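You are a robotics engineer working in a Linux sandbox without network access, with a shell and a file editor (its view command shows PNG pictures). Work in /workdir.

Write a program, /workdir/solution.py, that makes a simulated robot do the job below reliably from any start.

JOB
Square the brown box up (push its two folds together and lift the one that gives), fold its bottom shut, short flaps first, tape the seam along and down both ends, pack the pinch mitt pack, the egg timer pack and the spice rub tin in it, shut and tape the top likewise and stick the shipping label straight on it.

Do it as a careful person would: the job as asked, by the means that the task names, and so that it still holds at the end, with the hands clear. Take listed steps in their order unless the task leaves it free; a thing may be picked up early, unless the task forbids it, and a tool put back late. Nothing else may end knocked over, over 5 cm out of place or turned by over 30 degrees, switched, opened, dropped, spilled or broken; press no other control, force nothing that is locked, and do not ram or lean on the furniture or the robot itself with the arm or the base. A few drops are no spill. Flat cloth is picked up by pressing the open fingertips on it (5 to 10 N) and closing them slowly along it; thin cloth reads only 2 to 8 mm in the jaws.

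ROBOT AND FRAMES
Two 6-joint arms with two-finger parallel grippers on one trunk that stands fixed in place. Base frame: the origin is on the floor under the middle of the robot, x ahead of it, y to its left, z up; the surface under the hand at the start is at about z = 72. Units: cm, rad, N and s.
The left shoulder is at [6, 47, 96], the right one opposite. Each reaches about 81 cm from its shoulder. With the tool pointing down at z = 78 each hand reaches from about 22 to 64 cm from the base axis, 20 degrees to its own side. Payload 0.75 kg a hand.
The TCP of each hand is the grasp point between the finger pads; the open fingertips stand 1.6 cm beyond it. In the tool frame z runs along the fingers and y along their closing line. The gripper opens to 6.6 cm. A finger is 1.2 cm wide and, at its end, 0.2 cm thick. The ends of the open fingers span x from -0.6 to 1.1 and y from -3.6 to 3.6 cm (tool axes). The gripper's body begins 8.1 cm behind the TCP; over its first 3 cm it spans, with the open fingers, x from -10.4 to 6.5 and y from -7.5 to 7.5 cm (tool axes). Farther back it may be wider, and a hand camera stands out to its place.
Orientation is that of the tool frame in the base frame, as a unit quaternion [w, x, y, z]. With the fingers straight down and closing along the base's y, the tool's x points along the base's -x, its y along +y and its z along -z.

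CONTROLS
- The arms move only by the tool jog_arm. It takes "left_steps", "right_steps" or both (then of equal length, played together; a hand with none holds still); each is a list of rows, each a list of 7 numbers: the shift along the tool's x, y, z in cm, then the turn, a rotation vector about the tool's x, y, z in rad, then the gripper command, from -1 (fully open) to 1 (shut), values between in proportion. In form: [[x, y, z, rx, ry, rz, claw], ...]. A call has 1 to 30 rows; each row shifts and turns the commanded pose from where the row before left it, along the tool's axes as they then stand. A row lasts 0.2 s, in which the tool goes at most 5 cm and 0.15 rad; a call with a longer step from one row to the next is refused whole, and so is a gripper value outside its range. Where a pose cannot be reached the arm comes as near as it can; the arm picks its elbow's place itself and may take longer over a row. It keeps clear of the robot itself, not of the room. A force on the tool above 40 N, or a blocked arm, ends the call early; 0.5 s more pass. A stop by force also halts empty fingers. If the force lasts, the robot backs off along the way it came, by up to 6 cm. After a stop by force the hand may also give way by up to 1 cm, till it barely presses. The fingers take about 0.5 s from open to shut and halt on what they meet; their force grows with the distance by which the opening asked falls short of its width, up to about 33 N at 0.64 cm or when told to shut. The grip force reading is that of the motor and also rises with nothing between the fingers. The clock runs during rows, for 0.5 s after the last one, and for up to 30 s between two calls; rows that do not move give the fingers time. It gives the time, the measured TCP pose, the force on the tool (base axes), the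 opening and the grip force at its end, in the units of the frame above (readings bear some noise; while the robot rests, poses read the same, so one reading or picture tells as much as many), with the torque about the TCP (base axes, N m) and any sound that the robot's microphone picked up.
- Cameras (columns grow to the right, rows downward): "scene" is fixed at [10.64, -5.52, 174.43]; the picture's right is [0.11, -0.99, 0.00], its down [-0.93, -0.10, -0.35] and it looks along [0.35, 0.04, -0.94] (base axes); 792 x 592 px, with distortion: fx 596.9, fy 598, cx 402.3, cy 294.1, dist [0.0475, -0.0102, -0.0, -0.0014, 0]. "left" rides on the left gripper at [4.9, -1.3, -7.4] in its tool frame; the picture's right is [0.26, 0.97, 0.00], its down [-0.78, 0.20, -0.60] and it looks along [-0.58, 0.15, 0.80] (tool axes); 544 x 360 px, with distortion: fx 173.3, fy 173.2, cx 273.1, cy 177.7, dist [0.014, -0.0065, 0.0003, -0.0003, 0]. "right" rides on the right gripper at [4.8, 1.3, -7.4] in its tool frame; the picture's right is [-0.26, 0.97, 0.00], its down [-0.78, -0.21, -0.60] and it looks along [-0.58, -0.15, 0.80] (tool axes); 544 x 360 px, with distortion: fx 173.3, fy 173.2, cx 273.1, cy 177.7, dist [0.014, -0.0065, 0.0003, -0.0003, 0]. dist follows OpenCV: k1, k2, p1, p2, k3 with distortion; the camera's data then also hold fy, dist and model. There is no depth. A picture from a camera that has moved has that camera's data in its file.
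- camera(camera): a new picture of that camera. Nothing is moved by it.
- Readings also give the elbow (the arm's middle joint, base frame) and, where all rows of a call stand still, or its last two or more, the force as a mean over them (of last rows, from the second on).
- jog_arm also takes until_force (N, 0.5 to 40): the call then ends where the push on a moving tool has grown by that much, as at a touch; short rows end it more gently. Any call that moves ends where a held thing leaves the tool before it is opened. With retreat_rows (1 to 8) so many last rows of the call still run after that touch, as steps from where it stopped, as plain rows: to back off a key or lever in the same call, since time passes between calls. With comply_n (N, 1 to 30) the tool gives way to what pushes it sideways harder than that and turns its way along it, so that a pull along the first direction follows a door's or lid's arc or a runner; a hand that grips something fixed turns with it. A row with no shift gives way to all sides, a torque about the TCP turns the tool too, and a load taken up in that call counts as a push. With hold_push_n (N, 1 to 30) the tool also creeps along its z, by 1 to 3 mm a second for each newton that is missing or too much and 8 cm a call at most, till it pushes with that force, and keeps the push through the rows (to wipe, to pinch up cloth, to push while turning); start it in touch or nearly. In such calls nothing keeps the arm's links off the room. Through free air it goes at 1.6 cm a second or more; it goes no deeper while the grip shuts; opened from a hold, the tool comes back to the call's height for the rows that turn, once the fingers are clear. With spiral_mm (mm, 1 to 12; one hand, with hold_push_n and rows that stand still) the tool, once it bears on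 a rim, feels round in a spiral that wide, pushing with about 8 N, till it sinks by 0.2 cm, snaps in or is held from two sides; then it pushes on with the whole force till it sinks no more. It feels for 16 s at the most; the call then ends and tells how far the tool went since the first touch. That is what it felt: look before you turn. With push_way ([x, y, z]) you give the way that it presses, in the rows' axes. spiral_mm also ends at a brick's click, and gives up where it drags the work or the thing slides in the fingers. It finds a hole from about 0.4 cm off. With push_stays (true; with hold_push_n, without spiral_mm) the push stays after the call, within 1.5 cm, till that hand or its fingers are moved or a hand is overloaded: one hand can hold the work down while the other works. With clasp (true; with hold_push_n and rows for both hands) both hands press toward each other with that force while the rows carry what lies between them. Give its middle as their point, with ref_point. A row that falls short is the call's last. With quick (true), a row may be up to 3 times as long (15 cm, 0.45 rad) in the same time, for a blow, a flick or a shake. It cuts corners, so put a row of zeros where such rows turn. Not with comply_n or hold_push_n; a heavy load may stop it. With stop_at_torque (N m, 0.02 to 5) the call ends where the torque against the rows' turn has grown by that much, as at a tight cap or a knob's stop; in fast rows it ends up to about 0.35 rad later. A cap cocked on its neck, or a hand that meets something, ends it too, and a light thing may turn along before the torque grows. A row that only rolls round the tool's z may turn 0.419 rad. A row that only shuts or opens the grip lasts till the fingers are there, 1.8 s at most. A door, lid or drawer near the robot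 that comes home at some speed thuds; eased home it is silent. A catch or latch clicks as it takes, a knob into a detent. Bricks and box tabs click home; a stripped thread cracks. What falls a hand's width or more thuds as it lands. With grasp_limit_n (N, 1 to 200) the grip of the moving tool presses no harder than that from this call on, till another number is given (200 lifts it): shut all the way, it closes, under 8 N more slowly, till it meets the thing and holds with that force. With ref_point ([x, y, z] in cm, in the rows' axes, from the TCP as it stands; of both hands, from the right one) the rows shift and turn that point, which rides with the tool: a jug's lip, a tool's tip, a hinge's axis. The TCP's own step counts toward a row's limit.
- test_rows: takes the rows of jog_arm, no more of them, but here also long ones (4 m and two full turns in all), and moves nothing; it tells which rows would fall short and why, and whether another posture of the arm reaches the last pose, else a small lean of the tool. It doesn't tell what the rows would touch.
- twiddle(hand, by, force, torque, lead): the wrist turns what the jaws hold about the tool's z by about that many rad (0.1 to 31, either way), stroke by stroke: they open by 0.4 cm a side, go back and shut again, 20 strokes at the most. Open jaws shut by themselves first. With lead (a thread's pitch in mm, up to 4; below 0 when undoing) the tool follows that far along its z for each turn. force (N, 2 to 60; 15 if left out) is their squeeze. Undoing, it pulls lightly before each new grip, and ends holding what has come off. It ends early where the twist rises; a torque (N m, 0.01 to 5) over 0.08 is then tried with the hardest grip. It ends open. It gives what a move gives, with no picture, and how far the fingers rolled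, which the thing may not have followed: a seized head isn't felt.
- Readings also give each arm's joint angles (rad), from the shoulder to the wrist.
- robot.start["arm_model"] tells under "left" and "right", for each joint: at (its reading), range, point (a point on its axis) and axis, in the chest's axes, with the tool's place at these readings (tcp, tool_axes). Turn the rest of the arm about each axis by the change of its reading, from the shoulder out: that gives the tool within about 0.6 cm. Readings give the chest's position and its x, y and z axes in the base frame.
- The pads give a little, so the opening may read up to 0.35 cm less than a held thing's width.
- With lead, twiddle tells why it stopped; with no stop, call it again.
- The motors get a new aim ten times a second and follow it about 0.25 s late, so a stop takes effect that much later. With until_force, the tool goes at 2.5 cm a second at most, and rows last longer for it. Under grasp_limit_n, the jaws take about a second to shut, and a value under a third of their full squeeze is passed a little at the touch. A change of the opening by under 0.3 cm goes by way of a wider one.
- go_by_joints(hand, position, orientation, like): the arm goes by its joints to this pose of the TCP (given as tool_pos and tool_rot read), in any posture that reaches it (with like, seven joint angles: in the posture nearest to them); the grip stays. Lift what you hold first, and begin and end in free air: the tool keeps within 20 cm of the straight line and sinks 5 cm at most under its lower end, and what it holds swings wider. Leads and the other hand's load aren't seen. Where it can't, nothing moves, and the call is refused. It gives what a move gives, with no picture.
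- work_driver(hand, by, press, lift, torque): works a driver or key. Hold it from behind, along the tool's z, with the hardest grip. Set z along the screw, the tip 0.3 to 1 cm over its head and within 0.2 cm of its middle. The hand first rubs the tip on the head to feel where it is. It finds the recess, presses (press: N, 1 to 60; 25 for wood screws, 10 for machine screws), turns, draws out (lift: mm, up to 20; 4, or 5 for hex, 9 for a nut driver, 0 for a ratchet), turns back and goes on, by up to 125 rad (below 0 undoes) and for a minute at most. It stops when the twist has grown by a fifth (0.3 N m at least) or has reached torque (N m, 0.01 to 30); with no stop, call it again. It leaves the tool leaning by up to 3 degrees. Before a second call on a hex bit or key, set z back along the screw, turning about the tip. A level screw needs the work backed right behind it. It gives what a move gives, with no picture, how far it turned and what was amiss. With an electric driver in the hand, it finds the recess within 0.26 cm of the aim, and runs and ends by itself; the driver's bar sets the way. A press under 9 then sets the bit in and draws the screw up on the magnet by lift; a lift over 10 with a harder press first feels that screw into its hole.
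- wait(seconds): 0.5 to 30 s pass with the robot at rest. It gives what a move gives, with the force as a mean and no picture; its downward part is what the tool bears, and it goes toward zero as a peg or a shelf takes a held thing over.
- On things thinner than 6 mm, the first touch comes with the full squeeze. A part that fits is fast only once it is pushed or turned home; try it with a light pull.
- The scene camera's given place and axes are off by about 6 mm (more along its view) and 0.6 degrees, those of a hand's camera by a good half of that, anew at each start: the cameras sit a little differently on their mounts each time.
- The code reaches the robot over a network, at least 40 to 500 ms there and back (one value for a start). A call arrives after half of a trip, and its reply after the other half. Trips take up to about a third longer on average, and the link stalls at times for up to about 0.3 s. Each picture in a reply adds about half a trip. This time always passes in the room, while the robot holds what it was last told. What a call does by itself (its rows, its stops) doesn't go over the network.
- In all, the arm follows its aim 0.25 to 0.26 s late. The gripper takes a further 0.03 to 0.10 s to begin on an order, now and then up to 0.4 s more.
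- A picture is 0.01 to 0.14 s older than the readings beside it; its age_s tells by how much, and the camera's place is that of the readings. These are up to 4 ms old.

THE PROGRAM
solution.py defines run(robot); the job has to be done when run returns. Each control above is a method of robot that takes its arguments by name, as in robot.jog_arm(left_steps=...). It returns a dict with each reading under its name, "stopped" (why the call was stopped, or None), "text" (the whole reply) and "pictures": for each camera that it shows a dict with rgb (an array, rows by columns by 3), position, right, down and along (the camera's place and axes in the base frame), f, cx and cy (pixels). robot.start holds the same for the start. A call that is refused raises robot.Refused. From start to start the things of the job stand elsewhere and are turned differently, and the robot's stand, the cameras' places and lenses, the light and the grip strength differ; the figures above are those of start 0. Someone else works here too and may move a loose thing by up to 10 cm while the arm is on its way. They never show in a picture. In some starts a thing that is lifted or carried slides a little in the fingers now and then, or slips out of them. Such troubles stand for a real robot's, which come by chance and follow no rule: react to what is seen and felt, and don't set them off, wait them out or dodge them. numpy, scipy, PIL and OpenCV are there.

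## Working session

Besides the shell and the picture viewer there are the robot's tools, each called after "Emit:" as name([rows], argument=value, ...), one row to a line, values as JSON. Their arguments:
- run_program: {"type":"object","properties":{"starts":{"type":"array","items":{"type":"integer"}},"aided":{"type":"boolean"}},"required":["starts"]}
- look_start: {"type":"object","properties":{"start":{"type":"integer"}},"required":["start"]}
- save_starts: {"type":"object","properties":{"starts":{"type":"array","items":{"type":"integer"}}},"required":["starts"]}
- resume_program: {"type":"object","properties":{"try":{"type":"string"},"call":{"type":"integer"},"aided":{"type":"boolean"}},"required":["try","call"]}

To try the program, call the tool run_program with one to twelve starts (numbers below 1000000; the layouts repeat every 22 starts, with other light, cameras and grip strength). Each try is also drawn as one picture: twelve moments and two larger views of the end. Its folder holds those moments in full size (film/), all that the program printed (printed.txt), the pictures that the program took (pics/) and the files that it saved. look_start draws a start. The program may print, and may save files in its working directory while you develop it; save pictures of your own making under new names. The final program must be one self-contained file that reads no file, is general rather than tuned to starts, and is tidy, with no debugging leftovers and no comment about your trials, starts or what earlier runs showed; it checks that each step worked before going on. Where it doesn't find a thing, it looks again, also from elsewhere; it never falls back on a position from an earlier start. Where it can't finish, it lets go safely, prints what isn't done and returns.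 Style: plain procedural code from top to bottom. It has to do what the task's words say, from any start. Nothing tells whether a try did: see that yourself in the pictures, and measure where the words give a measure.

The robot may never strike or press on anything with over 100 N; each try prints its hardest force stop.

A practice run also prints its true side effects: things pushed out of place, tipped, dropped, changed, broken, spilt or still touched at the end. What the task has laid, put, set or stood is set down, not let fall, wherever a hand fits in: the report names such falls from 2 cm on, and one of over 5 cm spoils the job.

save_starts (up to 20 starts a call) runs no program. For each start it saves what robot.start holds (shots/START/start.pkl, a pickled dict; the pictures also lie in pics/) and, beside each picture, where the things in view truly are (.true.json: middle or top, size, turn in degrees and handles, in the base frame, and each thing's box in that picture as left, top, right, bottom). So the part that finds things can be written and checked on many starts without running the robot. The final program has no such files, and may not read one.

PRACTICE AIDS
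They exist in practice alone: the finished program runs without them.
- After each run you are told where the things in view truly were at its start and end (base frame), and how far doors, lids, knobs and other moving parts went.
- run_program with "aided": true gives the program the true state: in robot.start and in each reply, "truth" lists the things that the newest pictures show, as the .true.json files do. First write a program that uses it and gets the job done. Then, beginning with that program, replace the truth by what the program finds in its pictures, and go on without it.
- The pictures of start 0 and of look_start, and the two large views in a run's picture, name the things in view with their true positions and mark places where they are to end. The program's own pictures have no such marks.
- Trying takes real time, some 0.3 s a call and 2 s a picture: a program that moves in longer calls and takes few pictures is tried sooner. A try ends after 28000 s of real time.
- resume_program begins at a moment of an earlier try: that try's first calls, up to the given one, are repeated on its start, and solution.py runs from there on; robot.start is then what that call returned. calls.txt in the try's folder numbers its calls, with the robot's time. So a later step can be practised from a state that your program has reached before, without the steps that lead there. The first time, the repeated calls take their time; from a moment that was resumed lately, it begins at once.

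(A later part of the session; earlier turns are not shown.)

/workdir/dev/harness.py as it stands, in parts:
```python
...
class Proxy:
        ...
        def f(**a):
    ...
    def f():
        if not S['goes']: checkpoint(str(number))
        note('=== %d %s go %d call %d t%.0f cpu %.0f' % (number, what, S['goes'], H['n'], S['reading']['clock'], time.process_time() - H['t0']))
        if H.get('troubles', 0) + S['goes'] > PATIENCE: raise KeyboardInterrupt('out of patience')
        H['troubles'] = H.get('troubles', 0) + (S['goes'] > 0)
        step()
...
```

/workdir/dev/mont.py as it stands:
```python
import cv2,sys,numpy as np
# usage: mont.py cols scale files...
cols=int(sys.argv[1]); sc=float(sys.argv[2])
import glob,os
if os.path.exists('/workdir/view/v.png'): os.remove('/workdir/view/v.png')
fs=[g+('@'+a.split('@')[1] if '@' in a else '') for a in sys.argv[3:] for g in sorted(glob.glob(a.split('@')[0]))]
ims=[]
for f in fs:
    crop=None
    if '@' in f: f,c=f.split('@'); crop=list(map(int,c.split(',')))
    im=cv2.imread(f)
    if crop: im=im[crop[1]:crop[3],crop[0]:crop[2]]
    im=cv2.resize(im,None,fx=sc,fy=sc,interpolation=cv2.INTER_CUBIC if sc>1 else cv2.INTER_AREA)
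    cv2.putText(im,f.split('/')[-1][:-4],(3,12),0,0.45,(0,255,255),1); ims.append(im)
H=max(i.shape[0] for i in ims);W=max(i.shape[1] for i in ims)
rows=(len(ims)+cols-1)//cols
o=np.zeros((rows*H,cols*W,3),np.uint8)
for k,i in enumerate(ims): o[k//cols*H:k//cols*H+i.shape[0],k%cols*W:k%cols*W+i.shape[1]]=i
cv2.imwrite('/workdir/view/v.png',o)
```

View /workdir/view/v.png

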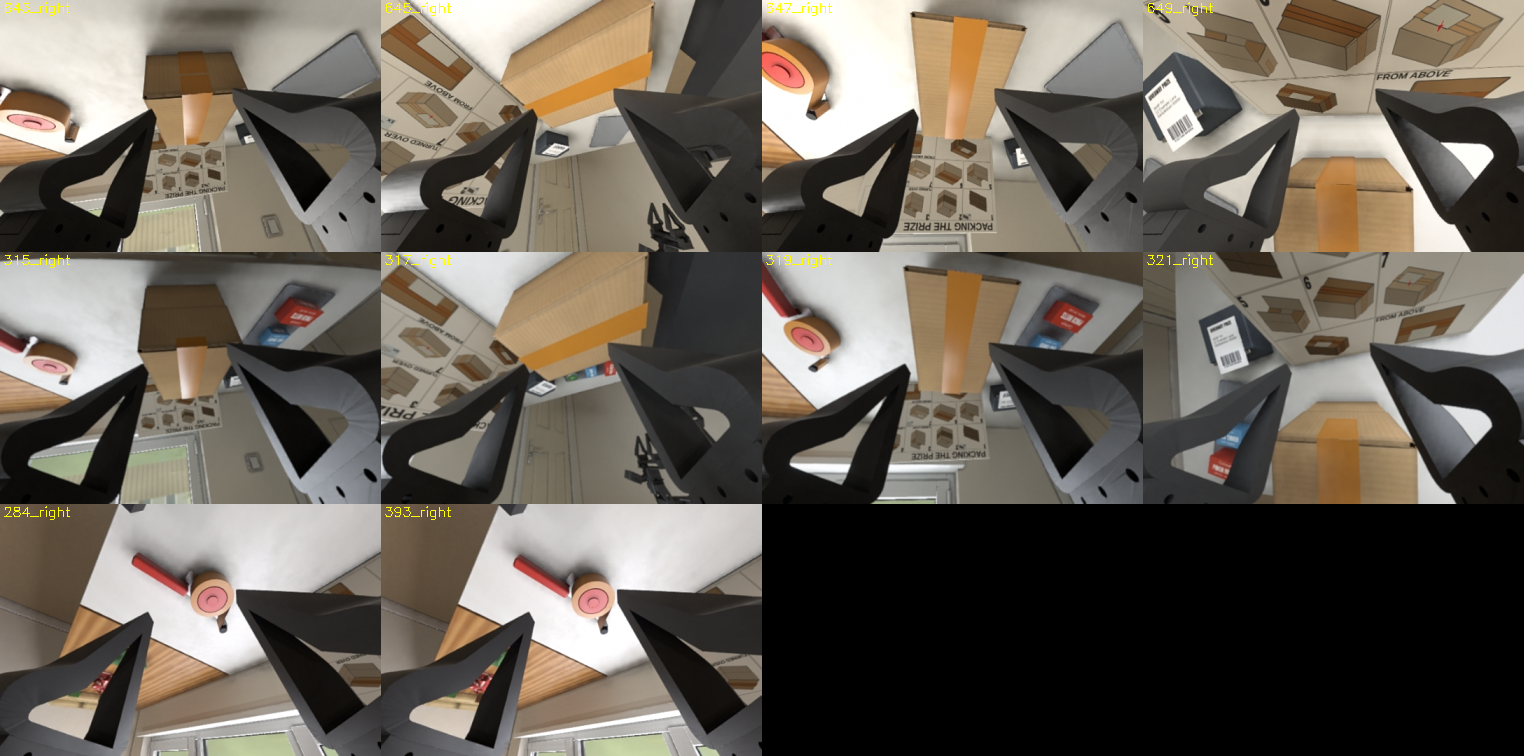

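Emit:
run_program(starts=[394,387], aided=true)

```text
start 394: the program ran to its end; ended at 885 s after 346 calls; force stops 0; side effects: none; picture: runs/114_start394/film.png
truly, at the start (base frame, cm): brown box middle [28.3, -30.8, 72.2], turned -68.0 degrees; pinch mitt pack middle [36.7, 0.6, 74.4], turned 11.0 degrees; brown box inside top [24.1, -32.5, 80.3], turned -68.0 degrees; egg timer pack middle [34.5, 9.3, 74.2], turned 14.0 degrees; spice rub tin middle [32.2, 18.2, 74.4], turned 14.0 degrees; shipping label middle [53.8, 2.1, 79.5], turned -79.0 degrees; brown box left wall middle [26.8, -27.1, 72.8], turned to 2.0 degrees (shut 90.0, open 0.0); brown box back wall middle [34.2, -45.7, 73.1], turned to 178.0 degrees (shut 90.0, open 0.0); brown box front top flap middle [36.8, -27.5, 72.2], turned to 0.0 degrees (shut 90.0, open 0.0); brown box left top flap middle [34.9, -23.9, 72.8], turned to 0.0 degrees (shut 90.0, open 0.0); brown box back top flap middle [42.7, -42.3, 73.1], turned to 0.0 degrees (shut 90.0, open 0.0); brown box front bottom flap middle [19.8, -34.2, 72.2], turned to 0.0 degrees (shut 90.0, open 0.0); brown box left bottom flap middle [18.7, -30.3, 72.8], turned to 0.0 degrees (shut 90.0, open 0.0); brown box back bottom flap middle [25.7, -49.1, 73.1], turned to 0.0 degrees (shut 90.0, open 0.0); brown box right top flap middle [43.8, -46.2, 72.5], turned to -0.0 degrees (shut 90.0, open 0.0); prize tray middle [34.5, 9.3, 72.4], turned 14.0 degrees
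truly, at the end (base frame, cm): brown box middle [40.2, -23.5, 85.1], turned 5.0 degrees; pinch mitt pack middle [36.7, 0.6, 74.4], turned 11.0 degrees; brown box inside top [39.5, -15.4, 89.6], turned 5.0 degrees; egg timer pack middle [34.5, 9.3, 74.2], turned 14.0 degrees; spice rub tin middle [32.2, 18.2, 74.4], turned 14.0 degrees; brown box front bottom flap middle [39.9, -19.5, 90.2], turned to 90.2 degrees (shut 90.0, open 0.0); brown box left bottom flap middle [31.5, -16.1, 89.8], turned to 90.0 degrees (shut 90.0, open 0.0); brown box left wall middle [27.4, -16.4, 85.1], turned to 89.6 degrees (shut 90.0, open 0.0); brown box back bottom flap middle [39.2, -11.3, 90.2], turned to 90.3 degrees (shut 90.0, open 0.0); brown box right bottom flap middle [47.6, -14.7, 89.8], turned to 90.0 degrees (shut 90.0, open 0.0); brown box front top flap middle [40.2, -23.5, 76.0], turned to 0.8 degrees (shut 90.0, open 0.0); brown box left top flap middle [27.4, -16.4, 76.4], turned to 0.0 degrees (shut 90.0, open 0.0); brown box back wall middle [38.9, -7.2, 85.1], turned to 90.4 degrees (shut 90.0, open 0.0); brown box right wall middle [51.7, -14.3, 85.1], turned to 89.6 degrees (shut 90.0, open 0.0); brown box back top flap middle [38.9, -7.3, 76.0], turned to 1.5 degrees (shut 90.0, open 0.0); brown box right top flap middle [51.7, -14.3, 76.4], turned to -0.1 degrees (shut 90.0, open 0.0)
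truly, parts that move: brown box left wall turns from 90 (shut) to 0 (open) degrees: 2 at the start, 2 to 134 on the way, 89.6 at the end; brown box back wall turns from 90 (shut) to 0 (open) degrees: 178 at the start, 46 to 178 on the way, 90.4 at the end; brown box front top flap turns from 90 (shut) to 0 (open) degrees: 0 at the start, -1.3 to 4.5 on the way, 0.8 at the end; brown box left top flap turns from 90 (shut) to 0 (open) degrees: 0 at the start, 0 to 0 on the way, 0 at the end; brown box back top flap turns from 90 (shut) to 0 (open) degrees: 0 at the start, -0.2 to 3.9 on the way, 1.5 at the end; brown box front bottom flap turns from 90 (shut) to 0 (open) degrees: 0 at the start, -0.3 to 90.3 on the way, 90.2 at the end; brown box left bottom flap turns from 90 (shut) to 0 (open) degrees: 0 at the start, 0 to 135.8 on the way, 90 at the end; brown box back bottom flap turns from 90 (shut) to 0 (open) degrees: 0 at the start, -8.1 to 90.3 on the way, 90.3 at the end
The box is packed, taped and labelled.

start 387: the program ran to its end; ended at 753 s after 293 calls; force stops 0; side effects: none; picture: runs/114_start387/film.png
truly, at the start (base frame, cm): brown box middle [44.0, -11.8, 72.2], turned -112.0 degrees; pinch mitt pack middle [33.4, 18.0, 74.4], turned -101.0 degrees; brown box inside top [39.9, -10.1, 80.3], turned -112.0 degrees; egg timer pack middle [42.3, 16.8, 74.2], turned -98.0 degrees; spice rub tin middle [51.5, 15.5, 74.4], turned -98.0 degrees; shipping label middle [65.9, 12.0, 79.5], turned -74.0 degrees; brown box front bottom flap middle [35.6, -8.3, 72.2], turned to -0.0 degrees (shut 90.0, open 0.0); brown box left bottom flap middle [37.4, -4.8, 72.8], turned to 0.1 degrees (shut 90.0, open 0.0); brown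 box back bottom flap middle [29.5, -23.1, 73.1], turned to 0.1 degrees (shut 90.0, open 0.0); brown box left wall middle [45.5, -8.1, 72.8], turned to 2.0 degrees (shut 90.0, open 0.0); brown box back wall middle [37.9, -26.6, 73.1], turned to 178.0 degrees (shut 90.0, open 0.0); brown box right bottom flap middle [28.3, -27.0, 72.4], turned to -0.1 degrees (shut 90.0, open 0.0); prize tray middle [42.3, 16.8, 72.4], turned -98.0 degrees; brown box left top flap middle [53.6, -11.4, 72.8], turned to 0.1 degrees (shut 90.0, open 0.0); brown box front top flap middle [52.5, -15.3, 72.2], turned to -0.0 degrees (shut 90.0, open 0.0); brown box back top flap middle [46.4, -30.1, 73.1], turned to 0.1 degrees (shut 90.0, open 0.0)
truly, at the end (base frame, cm): brown box middle [39.9, -22.9, 85.1], turned 1.0 degrees; pinch mitt pack middle [33.4, 18.0, 74.4], turned -101.0 degrees; brown box inside top [39.8, -14.8, 89.6], turned 1.0 degrees; egg timer pack middle [42.3, 16.8, 74.2], turned -98.0 degrees; spice rub tin middle [51.5, 15.5, 74.4], turned -98.0 degrees; shipping label middle [65.9, 12.0, 79.5], turned -74.0 degrees; brown box front bottom flap middle [39.8, -18.9, 90.2], turned to 90.2 degrees (shut 90.0, open 0.0); brown box left bottom flap middle [31.7, -14.9, 89.8], turned to 90.0 degrees (shut 90.0, open 0.0); brown box left wall middle [27.6, -15.0, 85.1], turned to 89.5 degrees (shut 90.0, open 0.0); brown box back bottom flap middle [39.8, -10.6, 90.2], turned to 90.3 degrees (shut 90.0, open 0.0); brown box right bottom flap middle [47.9, -14.6, 89.8], turned to 90.0 degrees (shut 90.0, open 0.0); brown box front top flap middle [39.9, -22.8, 76.0], turned to 1.5 degrees (shut 90.0, open 0.0); brown box left top flap middle [27.6, -15.0, 76.4], turned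 to 0.0 degrees (shut 90.0, open 0.0); brown box back wall middle [39.7, -6.6, 85.1], turned to 90.5 degrees (shut 90.0, open 0.0); brown box right wall middle [52.0, -14.5, 85.1], turned to 89.5 degrees (shut 90.0, open 0.0); prize tray middle [42.3, 16.8, 72.4], turned -98.0 degrees
truly, parts that move: brown box front bottom flap turns from 90 (shut) to 0 (open) degrees: -0 at the start, -0 to 90.3 on the way, 90.2 at the end; brown box left bottom flap turns from 90 (shut) to 0 (open) degrees: 0.1 at the start, 0.1 to 136.3 on the way, 90 at the end; brown box back bottom flap turns from 90 (shut) to 0 (open) degrees: 0.1 at the start, -3.3 to 90.3 on the way, 90.3 at the end; brown box left wall turns from 90 (shut) to 0 (open) degrees: 2 at the start, 2 to 135 on the way, 89.5 at the end; brown box back wall turns from 90 (shut) to 0 (open) degrees: 178 at the start, 45 to 178 on the way, 90.5 at the end; brown box right bottom flap turns from 90 (shut) to 0 (open) degrees: -0.1 at the start, -0.1 to 136.2 on the way, 90 at the end; brown box left top flap turns from 90 (shut) to 0 (open) degrees: 0.1 at the start, 0 to 0.1 on the way, 0 at the end; brown box front top flap turns from 90 (shut) to 0 (open) degrees: -0 at the start, -0.2 to 2.4 on the way, 1.5 at the end
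The box is packed, taped and labelled.
```

```bash
cd /workdir && python3 - <<'EOF'
import glob,os
fs=sorted(glob.glob('runs/113_start394/pics/*.png'),key=lambda f:int(os.path.basename(f).split('_')[0]))
print(' '.join(os.path.basename(f)[:5] for f in fs))
print([f for f in os.listdir('runs/113_start394') if not f.endswith('.png')][:20])
EOF
wc -l runs/113_start394/calls.txt; tail -3 runs/113_start394/calls.txt; head -5 runs/113_start394/calls.txt; grep -n "gun slip" -A45 runs/114_start394/log.txt | cut -c1-150
```

```text
000_s 000_l 000_r 003_s 005_l 008_l 010_l 013_l 016_l 018_l 022_r 025_r 027_r 030_r 033_r 035_r 039_r 040_s 042_r 046_l 048_l 049_s 052_l 055_l 056_s 058_l 062_l 066_r 067_s 070_l 071_r 072_s 080_l 084_r 085_s 090_l 091_r 092_s 101_l 105_r 106_s 111_l 112_r 113_s 123_l 127_r 128_s 134_l 135_r 136_s 179_l 182_r 183_s 187_l 188_r 189_s 202_l 208_r 209_s 213_l 214_r 215_s 231_l 236_r 237_s 239_l 240_r 241_s 249_l 253_r 254_s 258_l 259_r 260_s 278_l 281_r 282_s 284_r 287_r 289_r 309_l 311_l 317_l 318_r 319_s 351_r 354_l 357_r 358_s 367_l 370_r 371_s 373_r 375_r 379_l 380_r 381_s 387_l 390_r 391_s 393_r 396_r 398_r 422_l 424_l 429_l 430_r 431_s 454_r 457_l 460_r 461_s 463_r 465_r 471_l 472_r 473_s 482_l 485_r 486_s 488_r 491_r 494_r 516_l 518_l 523_l 524_r 525_s 545_r 549_l 552_r 553_s 555_r 557_r 559_r 562_r 564_r 587_l 589_l 594_l 595_r 596_s 615_r
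['film', 'calls.txt', 'solution.py', 'printed.txt', 'pics']
574 runs/113_start394/calls.txt
572 1464.5 s jog_arm
573 1464.9 s camera
574 1467.9 s jog_arm
1 2.8 s jog_arm
2 4.7 s jog_arm
3 5.1 s camera
4 9.6 s jog_arm
5 10.0 s camera
136:   gun slip [-0.84 -0.27 -0.12] [-0.54  2.36 -0.93] 0.68 ERR [ 0.31 -0.21 -0.52]
137-[-15.7   1.   17. ] [290] roller a -15.67 z 1.24 y 0.17 F [2. 2. 1.] T 0.14 1.43 [0. 0.]
138-   choose left (np.float64(0.99), (33, 90, 30))
139-     unmoved box 0.58 0.56 [ 0.   0.  -0.1]
140-     press left 0.01 [-1.  3. 22.]
141-[-15.7  -4.8  17. ] [300] roller a -15.73 z -4.51 y 0.14 F [2. 1. 1.] T 0.17 1.43 [0. 0.]
142-[-13.6  -4.8  17.    6.2] [302] roller a -12.68 z -5.39 y 0.30 F [27.  8. -9.] T -0.87 1.43 [0. 0.]
143-     missing 0.7
144-   call 303 ['heard: rip, rip']
145-[-13.6  -0.8  17.    6.2   2. ] [303] roller a -12.58 z -1.23 y 0.52 F [  8.   1. -13.] T -0.72 1.43 [0. 0.]
146-     stretch far end
147-[-11.5    2.03  17.     0.5 ] [304] roller a -10.77 z 1.73 y 0.18 F [20.  7. -6.] T 0.16 1.42 [0.22 0.22]
148-   call 305 ['heard: rip']
149-[-11.5   1.2  17.    0.5 -10. ] [305] roller a -10.52 z 1.08 y 0.02 F [-3. -1.  9.] T -0.00 1.42 [0.22 0.22]
150-   call 306 ['heard: rip, rip']
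151-[ -2.    1.2  17.    0.5 -10. ] [306] roller a -1.78 z 1.00 y 0.05 F [12.  3.  2.] T -0.33 1.42 [ 0.22 -0.12]
152-     press left -0.18 [ 2. -2. 24.]
153-   call 310 ['heard: rip, rip, rip']
154-[  7.    1.2  23.    0.5 -10. ] [310] roller a 7.42 z 0.84 y 0.09 F [10.  4.  4.] T -0.36 1.42 [ 0.   -0.12]
155-   call 311 ['heard: rip, rip']
156-[11.3  1.2 30.   0.5 -7. ] [311] roller a 11.52 z 0.65 y 0.25 F [8. 4. 1.] T -0.36 1.42 [ 0.   -0.36]
157-     stretch seam
158-[14.  -0.3 53. ] [312] roller a 14.10 z -0.52 y 0.26 F [2. 1. 0.] T 0.22 1.42 [ 0.   -0.36]
159-[14.4 -1.5 55. ] [313] roller a 14.47 z -1.89 y 0.22 F [ 1. -0.  4.] T 0.32 1.42 [ 0.   -0.36]
160-   call 314 ['heard: rip']
161-[13.6 -1.5 55.  -6.2] [314] roller a 13.92 z -1.84 y 0.53 F [-16.  -8.  -1.] T 1.26 1.48 [ 0.   -0.36]
162-     missing -0.6
163-   call 315 ['heard: rip']
164-[13.6 -5.5 55.  -6.2 -1. ] [315] roller a 13.94 z -6.18 y 0.31 F [-4.  1.  7.] T 1.23 1.49 [ 0.   -0.36]
165-     stretch near end
166-   call 316 ['heard: snap']
167-[13.6 -5.5 34.  -3. ] [316] roller a 14.13 z -5.89 y 0.60 F [ -6.   0. -14.] T 0.87 1.49 [ 0.   -0.36]
168-[18.  5. 20.] [317] roller a 17.97 z 4.21 y 0.06 F [  2.   3. -12.] T 0.24 1.46 [ 0.   -0.36]
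169-# taped [319] t806 bbf:90 btf:2 fbf:90 ftf:1 lbf:90 ltf:0 lw:90 rbf:90 rtf:-0 rw:90 | ([40.2, -23.5, 85.1], 5.0, 90)
170-taped [319] l tip [37.74 -0.73 96.07] lag [-0.01 -0.14  0.13] [-0. -0. -0.] F [ 11. -12.  -3.] gap 2.98
171-taped [319] r tip [ 18.07 -11.98 114.05] lag [ 0.05  0.15 -0.32] [-0. -0. -0.] F [  1.   4. -11.] gap 1.46
172-   choose right (np.float64(0.54), -36)
173-   gun down 0.3000000000000142
174-laid [323] r tip [ 29.   -65.64  72.16] lag [-0.23  0.44 -0.32] [ 0.  0. -0.] F [  8.  -7. -15.] gap 1.38
175-   saw [328] gun [ 35.05 -62.42  11.98]  ERR [-0.25  0.88  0.98] [0.97 0.96] 
176-   saw [335] box [ 39.73 -15.13   5.13] [ 1. 89. 86. 92. 90.] ERR [0.18 0.22 0.19] [0.69 0.57] bbf:90 btf:2 bw:90 fbf:90 ftf:1 lbf:90 ltf:0 lw:90 
177-   tape 337 [-0.13  0.06 -0.  ] 47 48 44 41 38 34 30 | 0 0 0 0 0 | 35 36 35 34 33 34 35 38 41 44 45 38 |
178-   tape 339 [ 0.03 -0.07 -0.01] 0 0 0 0 0 0 0 | 0 0 0 0 0 | 0 0 0 77 74 77 78 78 79 75 74 0 |
179-   tape 341 [ 0.09  0.07 -0.  ] 0 0 0 0 0 0 0 | 0 0 0 0 0 | 71 68 59 53 39 29 27 25 29 33 35 44 |
180-   tape 343 [-0.12 -0.09  0.  ] 0 0 0 0 0 0 0 | 50 47 43 39 36 | 0 0 0 0 0 0 0 0 0 57 52 73 |
181-CHECKPOINT 7 346
```

```bash
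cd /workdir && cat dev/harness.py; cat src/90_run.py
```

```text
# ======== development harness ========
import pickle, sys, traceback, time
np.set_printoptions(precision=2, suppress=True, linewidth=170)
LOG = open('log.txt', 'w'); H = dict(n=0, pic=0, truth={}, all={}, t0=time.process_time())
def note(*a, **k): print(*a, file=LOG, **k); LOG.flush()
def bare(): return {k: v for k, v in S.items() if k not in ('robot', 'reading', 'pictures', 'put back')}
def force(hand):
    return V(*S['reading'].get(hand + '_mean force', S['reading'][hand + '_ft_force']))
def on_plane(cam, pixels, point, normal=UP):
    d = rays(cam, pixels)
    return cam['position'] + d * ((point - cam['position']) @ normal / (d @ normal))[:, None]
def rays(cam, pixels):
    K = np.array([[cam['f'], 0, cam['cx']], [0, cam['fy'], cam['cy']], [0, 0, 1.0]])
    flat = cv2.undistortPoints(np.asarray(pixels, float).reshape(-1, 1, 2), K, V(*cam['dist'])).reshape(-1, 2)
    return flat[:, :1] * cam['right'] + flat[:, 1:] * cam['down'] + cam['along']
class Proxy:
    def __init__(s, r): s.r = r; s.start = r.start; s.Refused = r.Refused
    def __getattr__(s, k):
        def f(**a):
            r = getattr(s.r, k)(**a); H['n'] += 1
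            if r.get('truth'): H['truth'] = {t['name']: t for t in r['truth']}
            if k == 'camera':
                H['pic'] = H['n']; H['last'] = r['pictures'][a['camera']]; H['all'].update({n: dict(t, call=H['n']) for n, t in H['truth'].items()})
                pic = dict(H['last'], rgb=cv2.imencode('.png', H['last']['rgb'])[1]) if 0 else {x: y for x, y in H['last'].items() if x != 'rgb'}
                pickle.dump((pic, H['truth'], {x: y for x, y in S['reading'].items() if x not in ('pictures', 'text', 'truth')}, S['error'], bare()), open('%04d_%s.pkl' % (H['n'], a['camera']), 'wb'))
                cv2.imwrite('%04d_%s.png' % (H['n'], a['camera']), H['last']['rgb'][:, :, ::-1])
            else:
                x = [l for l in r['text'].split('\n') if not l.startswith(('clock', 'left_', 'right_', 'chest', 'left joints', 'right joints', 'truth', 'stops so'))]
                if x: note('   call', H['n'], [l[:200] for l in x])
            return r
        return f
def show(tag='', hands=HANDS):
    for h in hands:
        p, R = pose(h); a = aim(h)
        note('%s [%d] %s tip' % (tag, H['n'], h[0]), tip(h), 'lag', p - a[0], np.round(np.degrees(rotvec(R @ a[1].T))), 'F', np.round(force(h)), 'gap', gap(h))
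def tight(hand, slack, G):
    x = {k: V(*v).round(1).tolist() for k, v in G.items() if min(v) < 0.8}
    if x or slack < -0.5: note('   tight', hand, round(slack, 1), x, traceback.extract_stack()[-3].name)
def hinges(T): return ' '.join('%s:%.0f' % (''.join(w[0] for w in n.split()[2:]), t['now']) for n, t in sorted(T.items()) if 'now' in t)
def state(tag, *cams):
    T = {}
    for c in cams or ('scene',):
        S['robot'].camera(camera=c); T.update(H['truth'])
    b = T.get('brown box'); note('# %s [%d] t%.0f' % (tag, H['n'], S['reading']['clock']), hinges(T), '|', b and (b['centre'], b['yaw'], b['tilt']))
    H['T'] = T
    return T
def th(tag): state(tag); show(tag)
TRUE_NAMES = {'tray': 'prize tray', 'gun': 'red tape gun', 'label': 'shipping label', 'leaflet': 'box leaflet', 'flat': 'brown box'}
def true_place(name, T, place):
    if name == 'box':
        g = lambda n: V(*T['brown box' + n]['centre']) if 'brown box' + n in T else None
        l, r, b, f = g(' left wall'), g(' right wall'), g(' back wall'), g('')
        ends, sides = l is not None and r is not None, b is not None and f is not None
        if ends and abs(l[2] - r[2]) < 9: c, d = (l + r) / 2, r - l; a = np.arctan2(d[1], d[0])
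        elif sides: c, d = (b + f) / 2, b - f; a = np.arctan2(d[1], d[0]) + np.pi / 2
        else: return None
        return V(c[0], c[1], place[2] + wrap(2 * (a - place[2])) / 2)
    t = T.get(TRUE_NAMES.get(name, name))
    if t: return V(*t['centre'][:2], place[2] + wrap(4 * (np.radians(t['yaw']) - place[2])) / 4)
def told(name, place, *scores):
    T = {n: t for n, t in H['all'].items() if t['call'] > H['n'] - 7}; true = true_place(name, T, place)
    deg = lambda p: np.r_[p[:2], np.degrees(p[2])]
    note('   saw [%d]' % H['n'], name, deg(place), np.degrees(place[3:]).round() if name == 'box' else '', 'ERR', true is not None and deg(place[:3] - true), V(*scores), hinges(T) if name == 'box' else '')
def peek():
    middle, along, across = box_axes(S['box']); top = RIMS[S['stance']]
    for hand, sign in (('right', 1), ('left', -1)):
        def way(o):
            out, lat, ang, lean = o
            x = rz(np.radians(ang)) @ along * sign
            z = leaning(-x, lean)
            return [(middle + along * sign * out + across * lat + UP * (top + 5), frame(z, np.cross(z, x)))]
        opts = [(out, lat * -SIDE[hand], ang * sign * -SIDE[hand], lean) for out in ((18, 16, 14) if sign > 0 else (13, 11)) for lat in (4, 9) for ang in (20, 45) for lean in (0, -15, 15)]
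        try:
            o, q = choose(hand, way, opts, (), 6.6); travel(hand, q, 6.6); look(hand); note('   peek', hand, H['n']); park(hand)
        except Trouble as e: note('   peek failed', hand, e)
def checkpoint(name):
    pickle.dump((H['n'], bare(), sorted(S['put back'])), open('cp_%s.pkl' % name, 'wb')); note('CHECKPOINT', name, H['n'])
def logged(number, what, step):
    def f():
        if not S['goes']: checkpoint(str(number))
        note('=== %d %s go %d call %d t%.0f cpu %.0f' % (number, what, S['goes'], H['n'], S['reading']['clock'], time.process_time() - H['t0']))
        if H.get('troubles', 0) + S['goes'] > PATIENCE: raise KeyboardInterrupt('out of patience')
        H['troubles'] = H.get('troubles', 0) + (S['goes'] > 0)
        step()
    return f
_run, _begin = run, begin
def run(robot):
    global STEPS, begin
    _begin(Proxy(robot)); begin = lambda robot: None
    STEPS = [(what, logged(i, what, step)) for i, (what, step) in enumerate(STEPS)][FIRST:LAST + 1]
    if RESUME:
        H['n'], d, back = pickle.load(open(RESUME, 'rb')); S.update(d)
        if 'right' in back: S['put back']['right'] = lay_gun
    try:
        if 'experiment' in globals(): experiment()
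        _run(robot); checkpoint(str(LAST + 1))
    except BaseException:
        note(traceback.format_exc())
    note('END call %d t%.0f cpu %.0f' % (H['n'], S['reading']['clock'], time.process_time() - H['t0']))


# ---------------------------------------------------------------- the job

STEPS = (('find the flat box', measure_arms),
         ('find the other things', find_everything),
         ('square the box up', open_box),
         ('stand the box upside down', stand_upside_down),
         ('fold the short bottom flaps', fold_short_flaps),
         ('fold the long bottom flaps', fold_long_flaps),
         ('tape the bottom', tape_seam),
         ('turn the box on its end', stand_on_end),
         ('stand the box upright', stand_upright),
         ('make room for packing', make_room_to_pack),
         ('pack the spice rub tin', lambda: pack('spice rub tin')),
         ('pack the egg timer pack', lambda: pack('egg timer pack')),
         ('pack the pinch mitt pack', lambda: pack('pinch mitt pack')),
         ('fold the short top flaps', fold_short_top_flaps),
         ('fold the long top flaps', fold_long_flaps),
         ('tape the top', tape_seam),
         ('peel the label off', take_label),
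         ('stick the label on', stick_label))


def succeeds(action):
    """Runs an action and tells whether it went through; prints what was amiss."""
    try:
        action()
    except Exception as trouble:
        print('Trouble:', trouble)
        note('TROUBLE', H['n'], type(trouble).__name__, trouble, [(f.name, f.lineno) for f in traceback.extract_tb(sys.exc_info()[2])[2:]])
        return False
    return True


def draw_back(hand):
    """Opens a hand that carries nothing, and takes it back and up from what it touches."""
    take_stock(hand)
    if hand in S['put back'] and gap(hand) < 0.5:
        forget_load(hand)
    if hand not in S['held']:
        set_grip(hand, min(6.6, gap(hand) + 1.5))
    p, R = aim(hand)
    back = p - R[:, 2] * 3 * (hand not in S['held']) + UP * 2
    for goal in (back + UP * 10, back + UP * 5, back):
        if follow(hand, straight({hand: (p, R)}, {hand: [(goal, R)]}, 1.5, 0.1)[hand], S['aim'][hand]):
            return move(**{hand: [(back, R), (goal, R)]}, step=1.5)


def back_off():
    """Gets both hands clear and puts back what they hold."""
    for hand in HANDS:
        succeeds(lambda: draw_back(hand))
    for hand in sorted(HANDS, key=lambda hand: hand in S['put back']):
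        for _ in range(2):
            succeeds(S['put back'].get(hand, lambda: None))
        succeeds(lambda: park(hand))


def let_go(hand):
    """Lowers what a hand still holds until it rests on something, and lets go of it."""
    touch(hand, UP * (TABLE + 1 - tip(hand)[2]), 5)
    forget_load(hand)
    set_grip(hand, 6.6)
    draw_back(hand)
    park(hand)


def run(robot):
    begin(robot)
    for number, (what, step) in enumerate(STEPS):
        for S['goes'] in range(4):
            if succeeds(step):
                break
            back_off()
        else:
            for hand in list(S['held']):
                succeeds(lambda: let_go(hand))
            print('Not done:', '; '.join(what for what, _ in STEPS[number:]))
            return
    for hand in HANDS:
        succeeds(lambda: park(hand))
    print('The box is packed, taped and labelled.')
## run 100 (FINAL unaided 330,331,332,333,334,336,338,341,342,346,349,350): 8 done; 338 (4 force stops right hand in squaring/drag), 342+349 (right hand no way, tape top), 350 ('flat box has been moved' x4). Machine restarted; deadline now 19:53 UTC
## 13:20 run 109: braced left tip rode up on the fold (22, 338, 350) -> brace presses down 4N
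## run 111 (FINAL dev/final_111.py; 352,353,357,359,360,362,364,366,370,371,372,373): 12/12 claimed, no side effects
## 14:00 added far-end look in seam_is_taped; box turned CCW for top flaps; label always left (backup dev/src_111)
```

```bash
cd /workdir && python3 dev/mont.py 4 0.75 runs/113_start394/pics/{309,311,317,318,422,424,429,430,351,354,357}_*.png runs/113_start394/pics/319_scene.png@200,130,744,490; sed -n 283,322p runs/114_start394/calls.txt | awk '{printf "%s:%.1f:%s ", $1,$2-p,substr($4,1,3); p=$2}'; echo; echo; sed -n 274,312p runs/113_start394/calls.txt | awk '{printf "%s:%.1f:%s ", $1,$2-p,substr($4,1,3); p=$2}'; echo;echo; sed -n 383,412p runs/113_start394/calls.txt | awk '{printf "%s:%.1f:%s ", $1,$2-p,substr($4,1,3); p=$2}'
```

```text
283:712.6:jog 284:1.3:jog 285:2.0:go_ 286:1.9:jog 287:0.4:cam 288:1.5:jog 289:0.5:cam 290:3.6:jog 291:3.2:jog 292:1.8:go_ 293:3.3:jog 294:0.4:cam 295:0.6:cam 296:0.7:cam 297:1.7:jog 298:2.7:jog 299:4.3:jog 300:2.4:jog 301:1.3:jog 302:2.9:jog 303:2.9:jog 304:3.1:jog 305:2.5:jog 306:5.4:jog 307:5.1:jog 308:1.3:jog 309:4.3:jog 310:5.6:jog 311:3.9:jog 312:5.3:jog 313:2.1:jog 314:2.4:jog 315:2.9:jog 316:3.9:jog 317:4.1:jog 318:2.5:jog 319:0.4:cam 320:5.9:jog 321:4.9:jog 322:2.2:jog 

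274:710.7:jog 275:0.4:cam 276:1.5:jog 277:0.4:cam 278:3.6:jog 279:3.2:jog 280:1.8:go_ 281:3.6:jog 282:0.3:cam 283:0.6:cam 284:0.6:cam 285:3.1:jog 286:4.3:jog 287:2.4:jog 288:1.3:jog 289:1.3:jog 290:2.9:jog 291:2.9:jog 292:3.2:jog 293:2.3:jog 294:5.5:jog 295:5.2:jog 296:4.5:jog 297:5.6:jog 298:3.9:jog 299:5.4:jog 300:2.1:jog 301:2.3:jog 302:2.9:jog 303:4.0:jog 304:4.1:jog 305:2.5:jog 306:5.6:jog 307:4.9:jog 308:2.2:jog 309:6.5:jog 310:1.8:jog 311:2.7:jog 312:2.3:jog 

383:998.7:jog 384:0.4:cam 385:1.5:jog 386:0.4:cam 387:3.6:jog 388:3.1:jog 389:1.9:go_ 390:3.3:jog 391:0.4:cam 392:0.6:cam 393:0.6:cam 394:1.7:jog 395:1.3:jog 396:2.8:jog 397:4.3:jog 398:2.3:jog 399:1.4:jog 400:1.3:jog 401:2.9:jog 402:3.0:jog 403:1.7:jog 404:3.3:jog 405:2.9:jog 406:4.1:jog 407:5.9:jog 408:4.9:jog 409:2.2:jog 410:6.5:jog 411:1.7:jog 412:2.8:jog 
```

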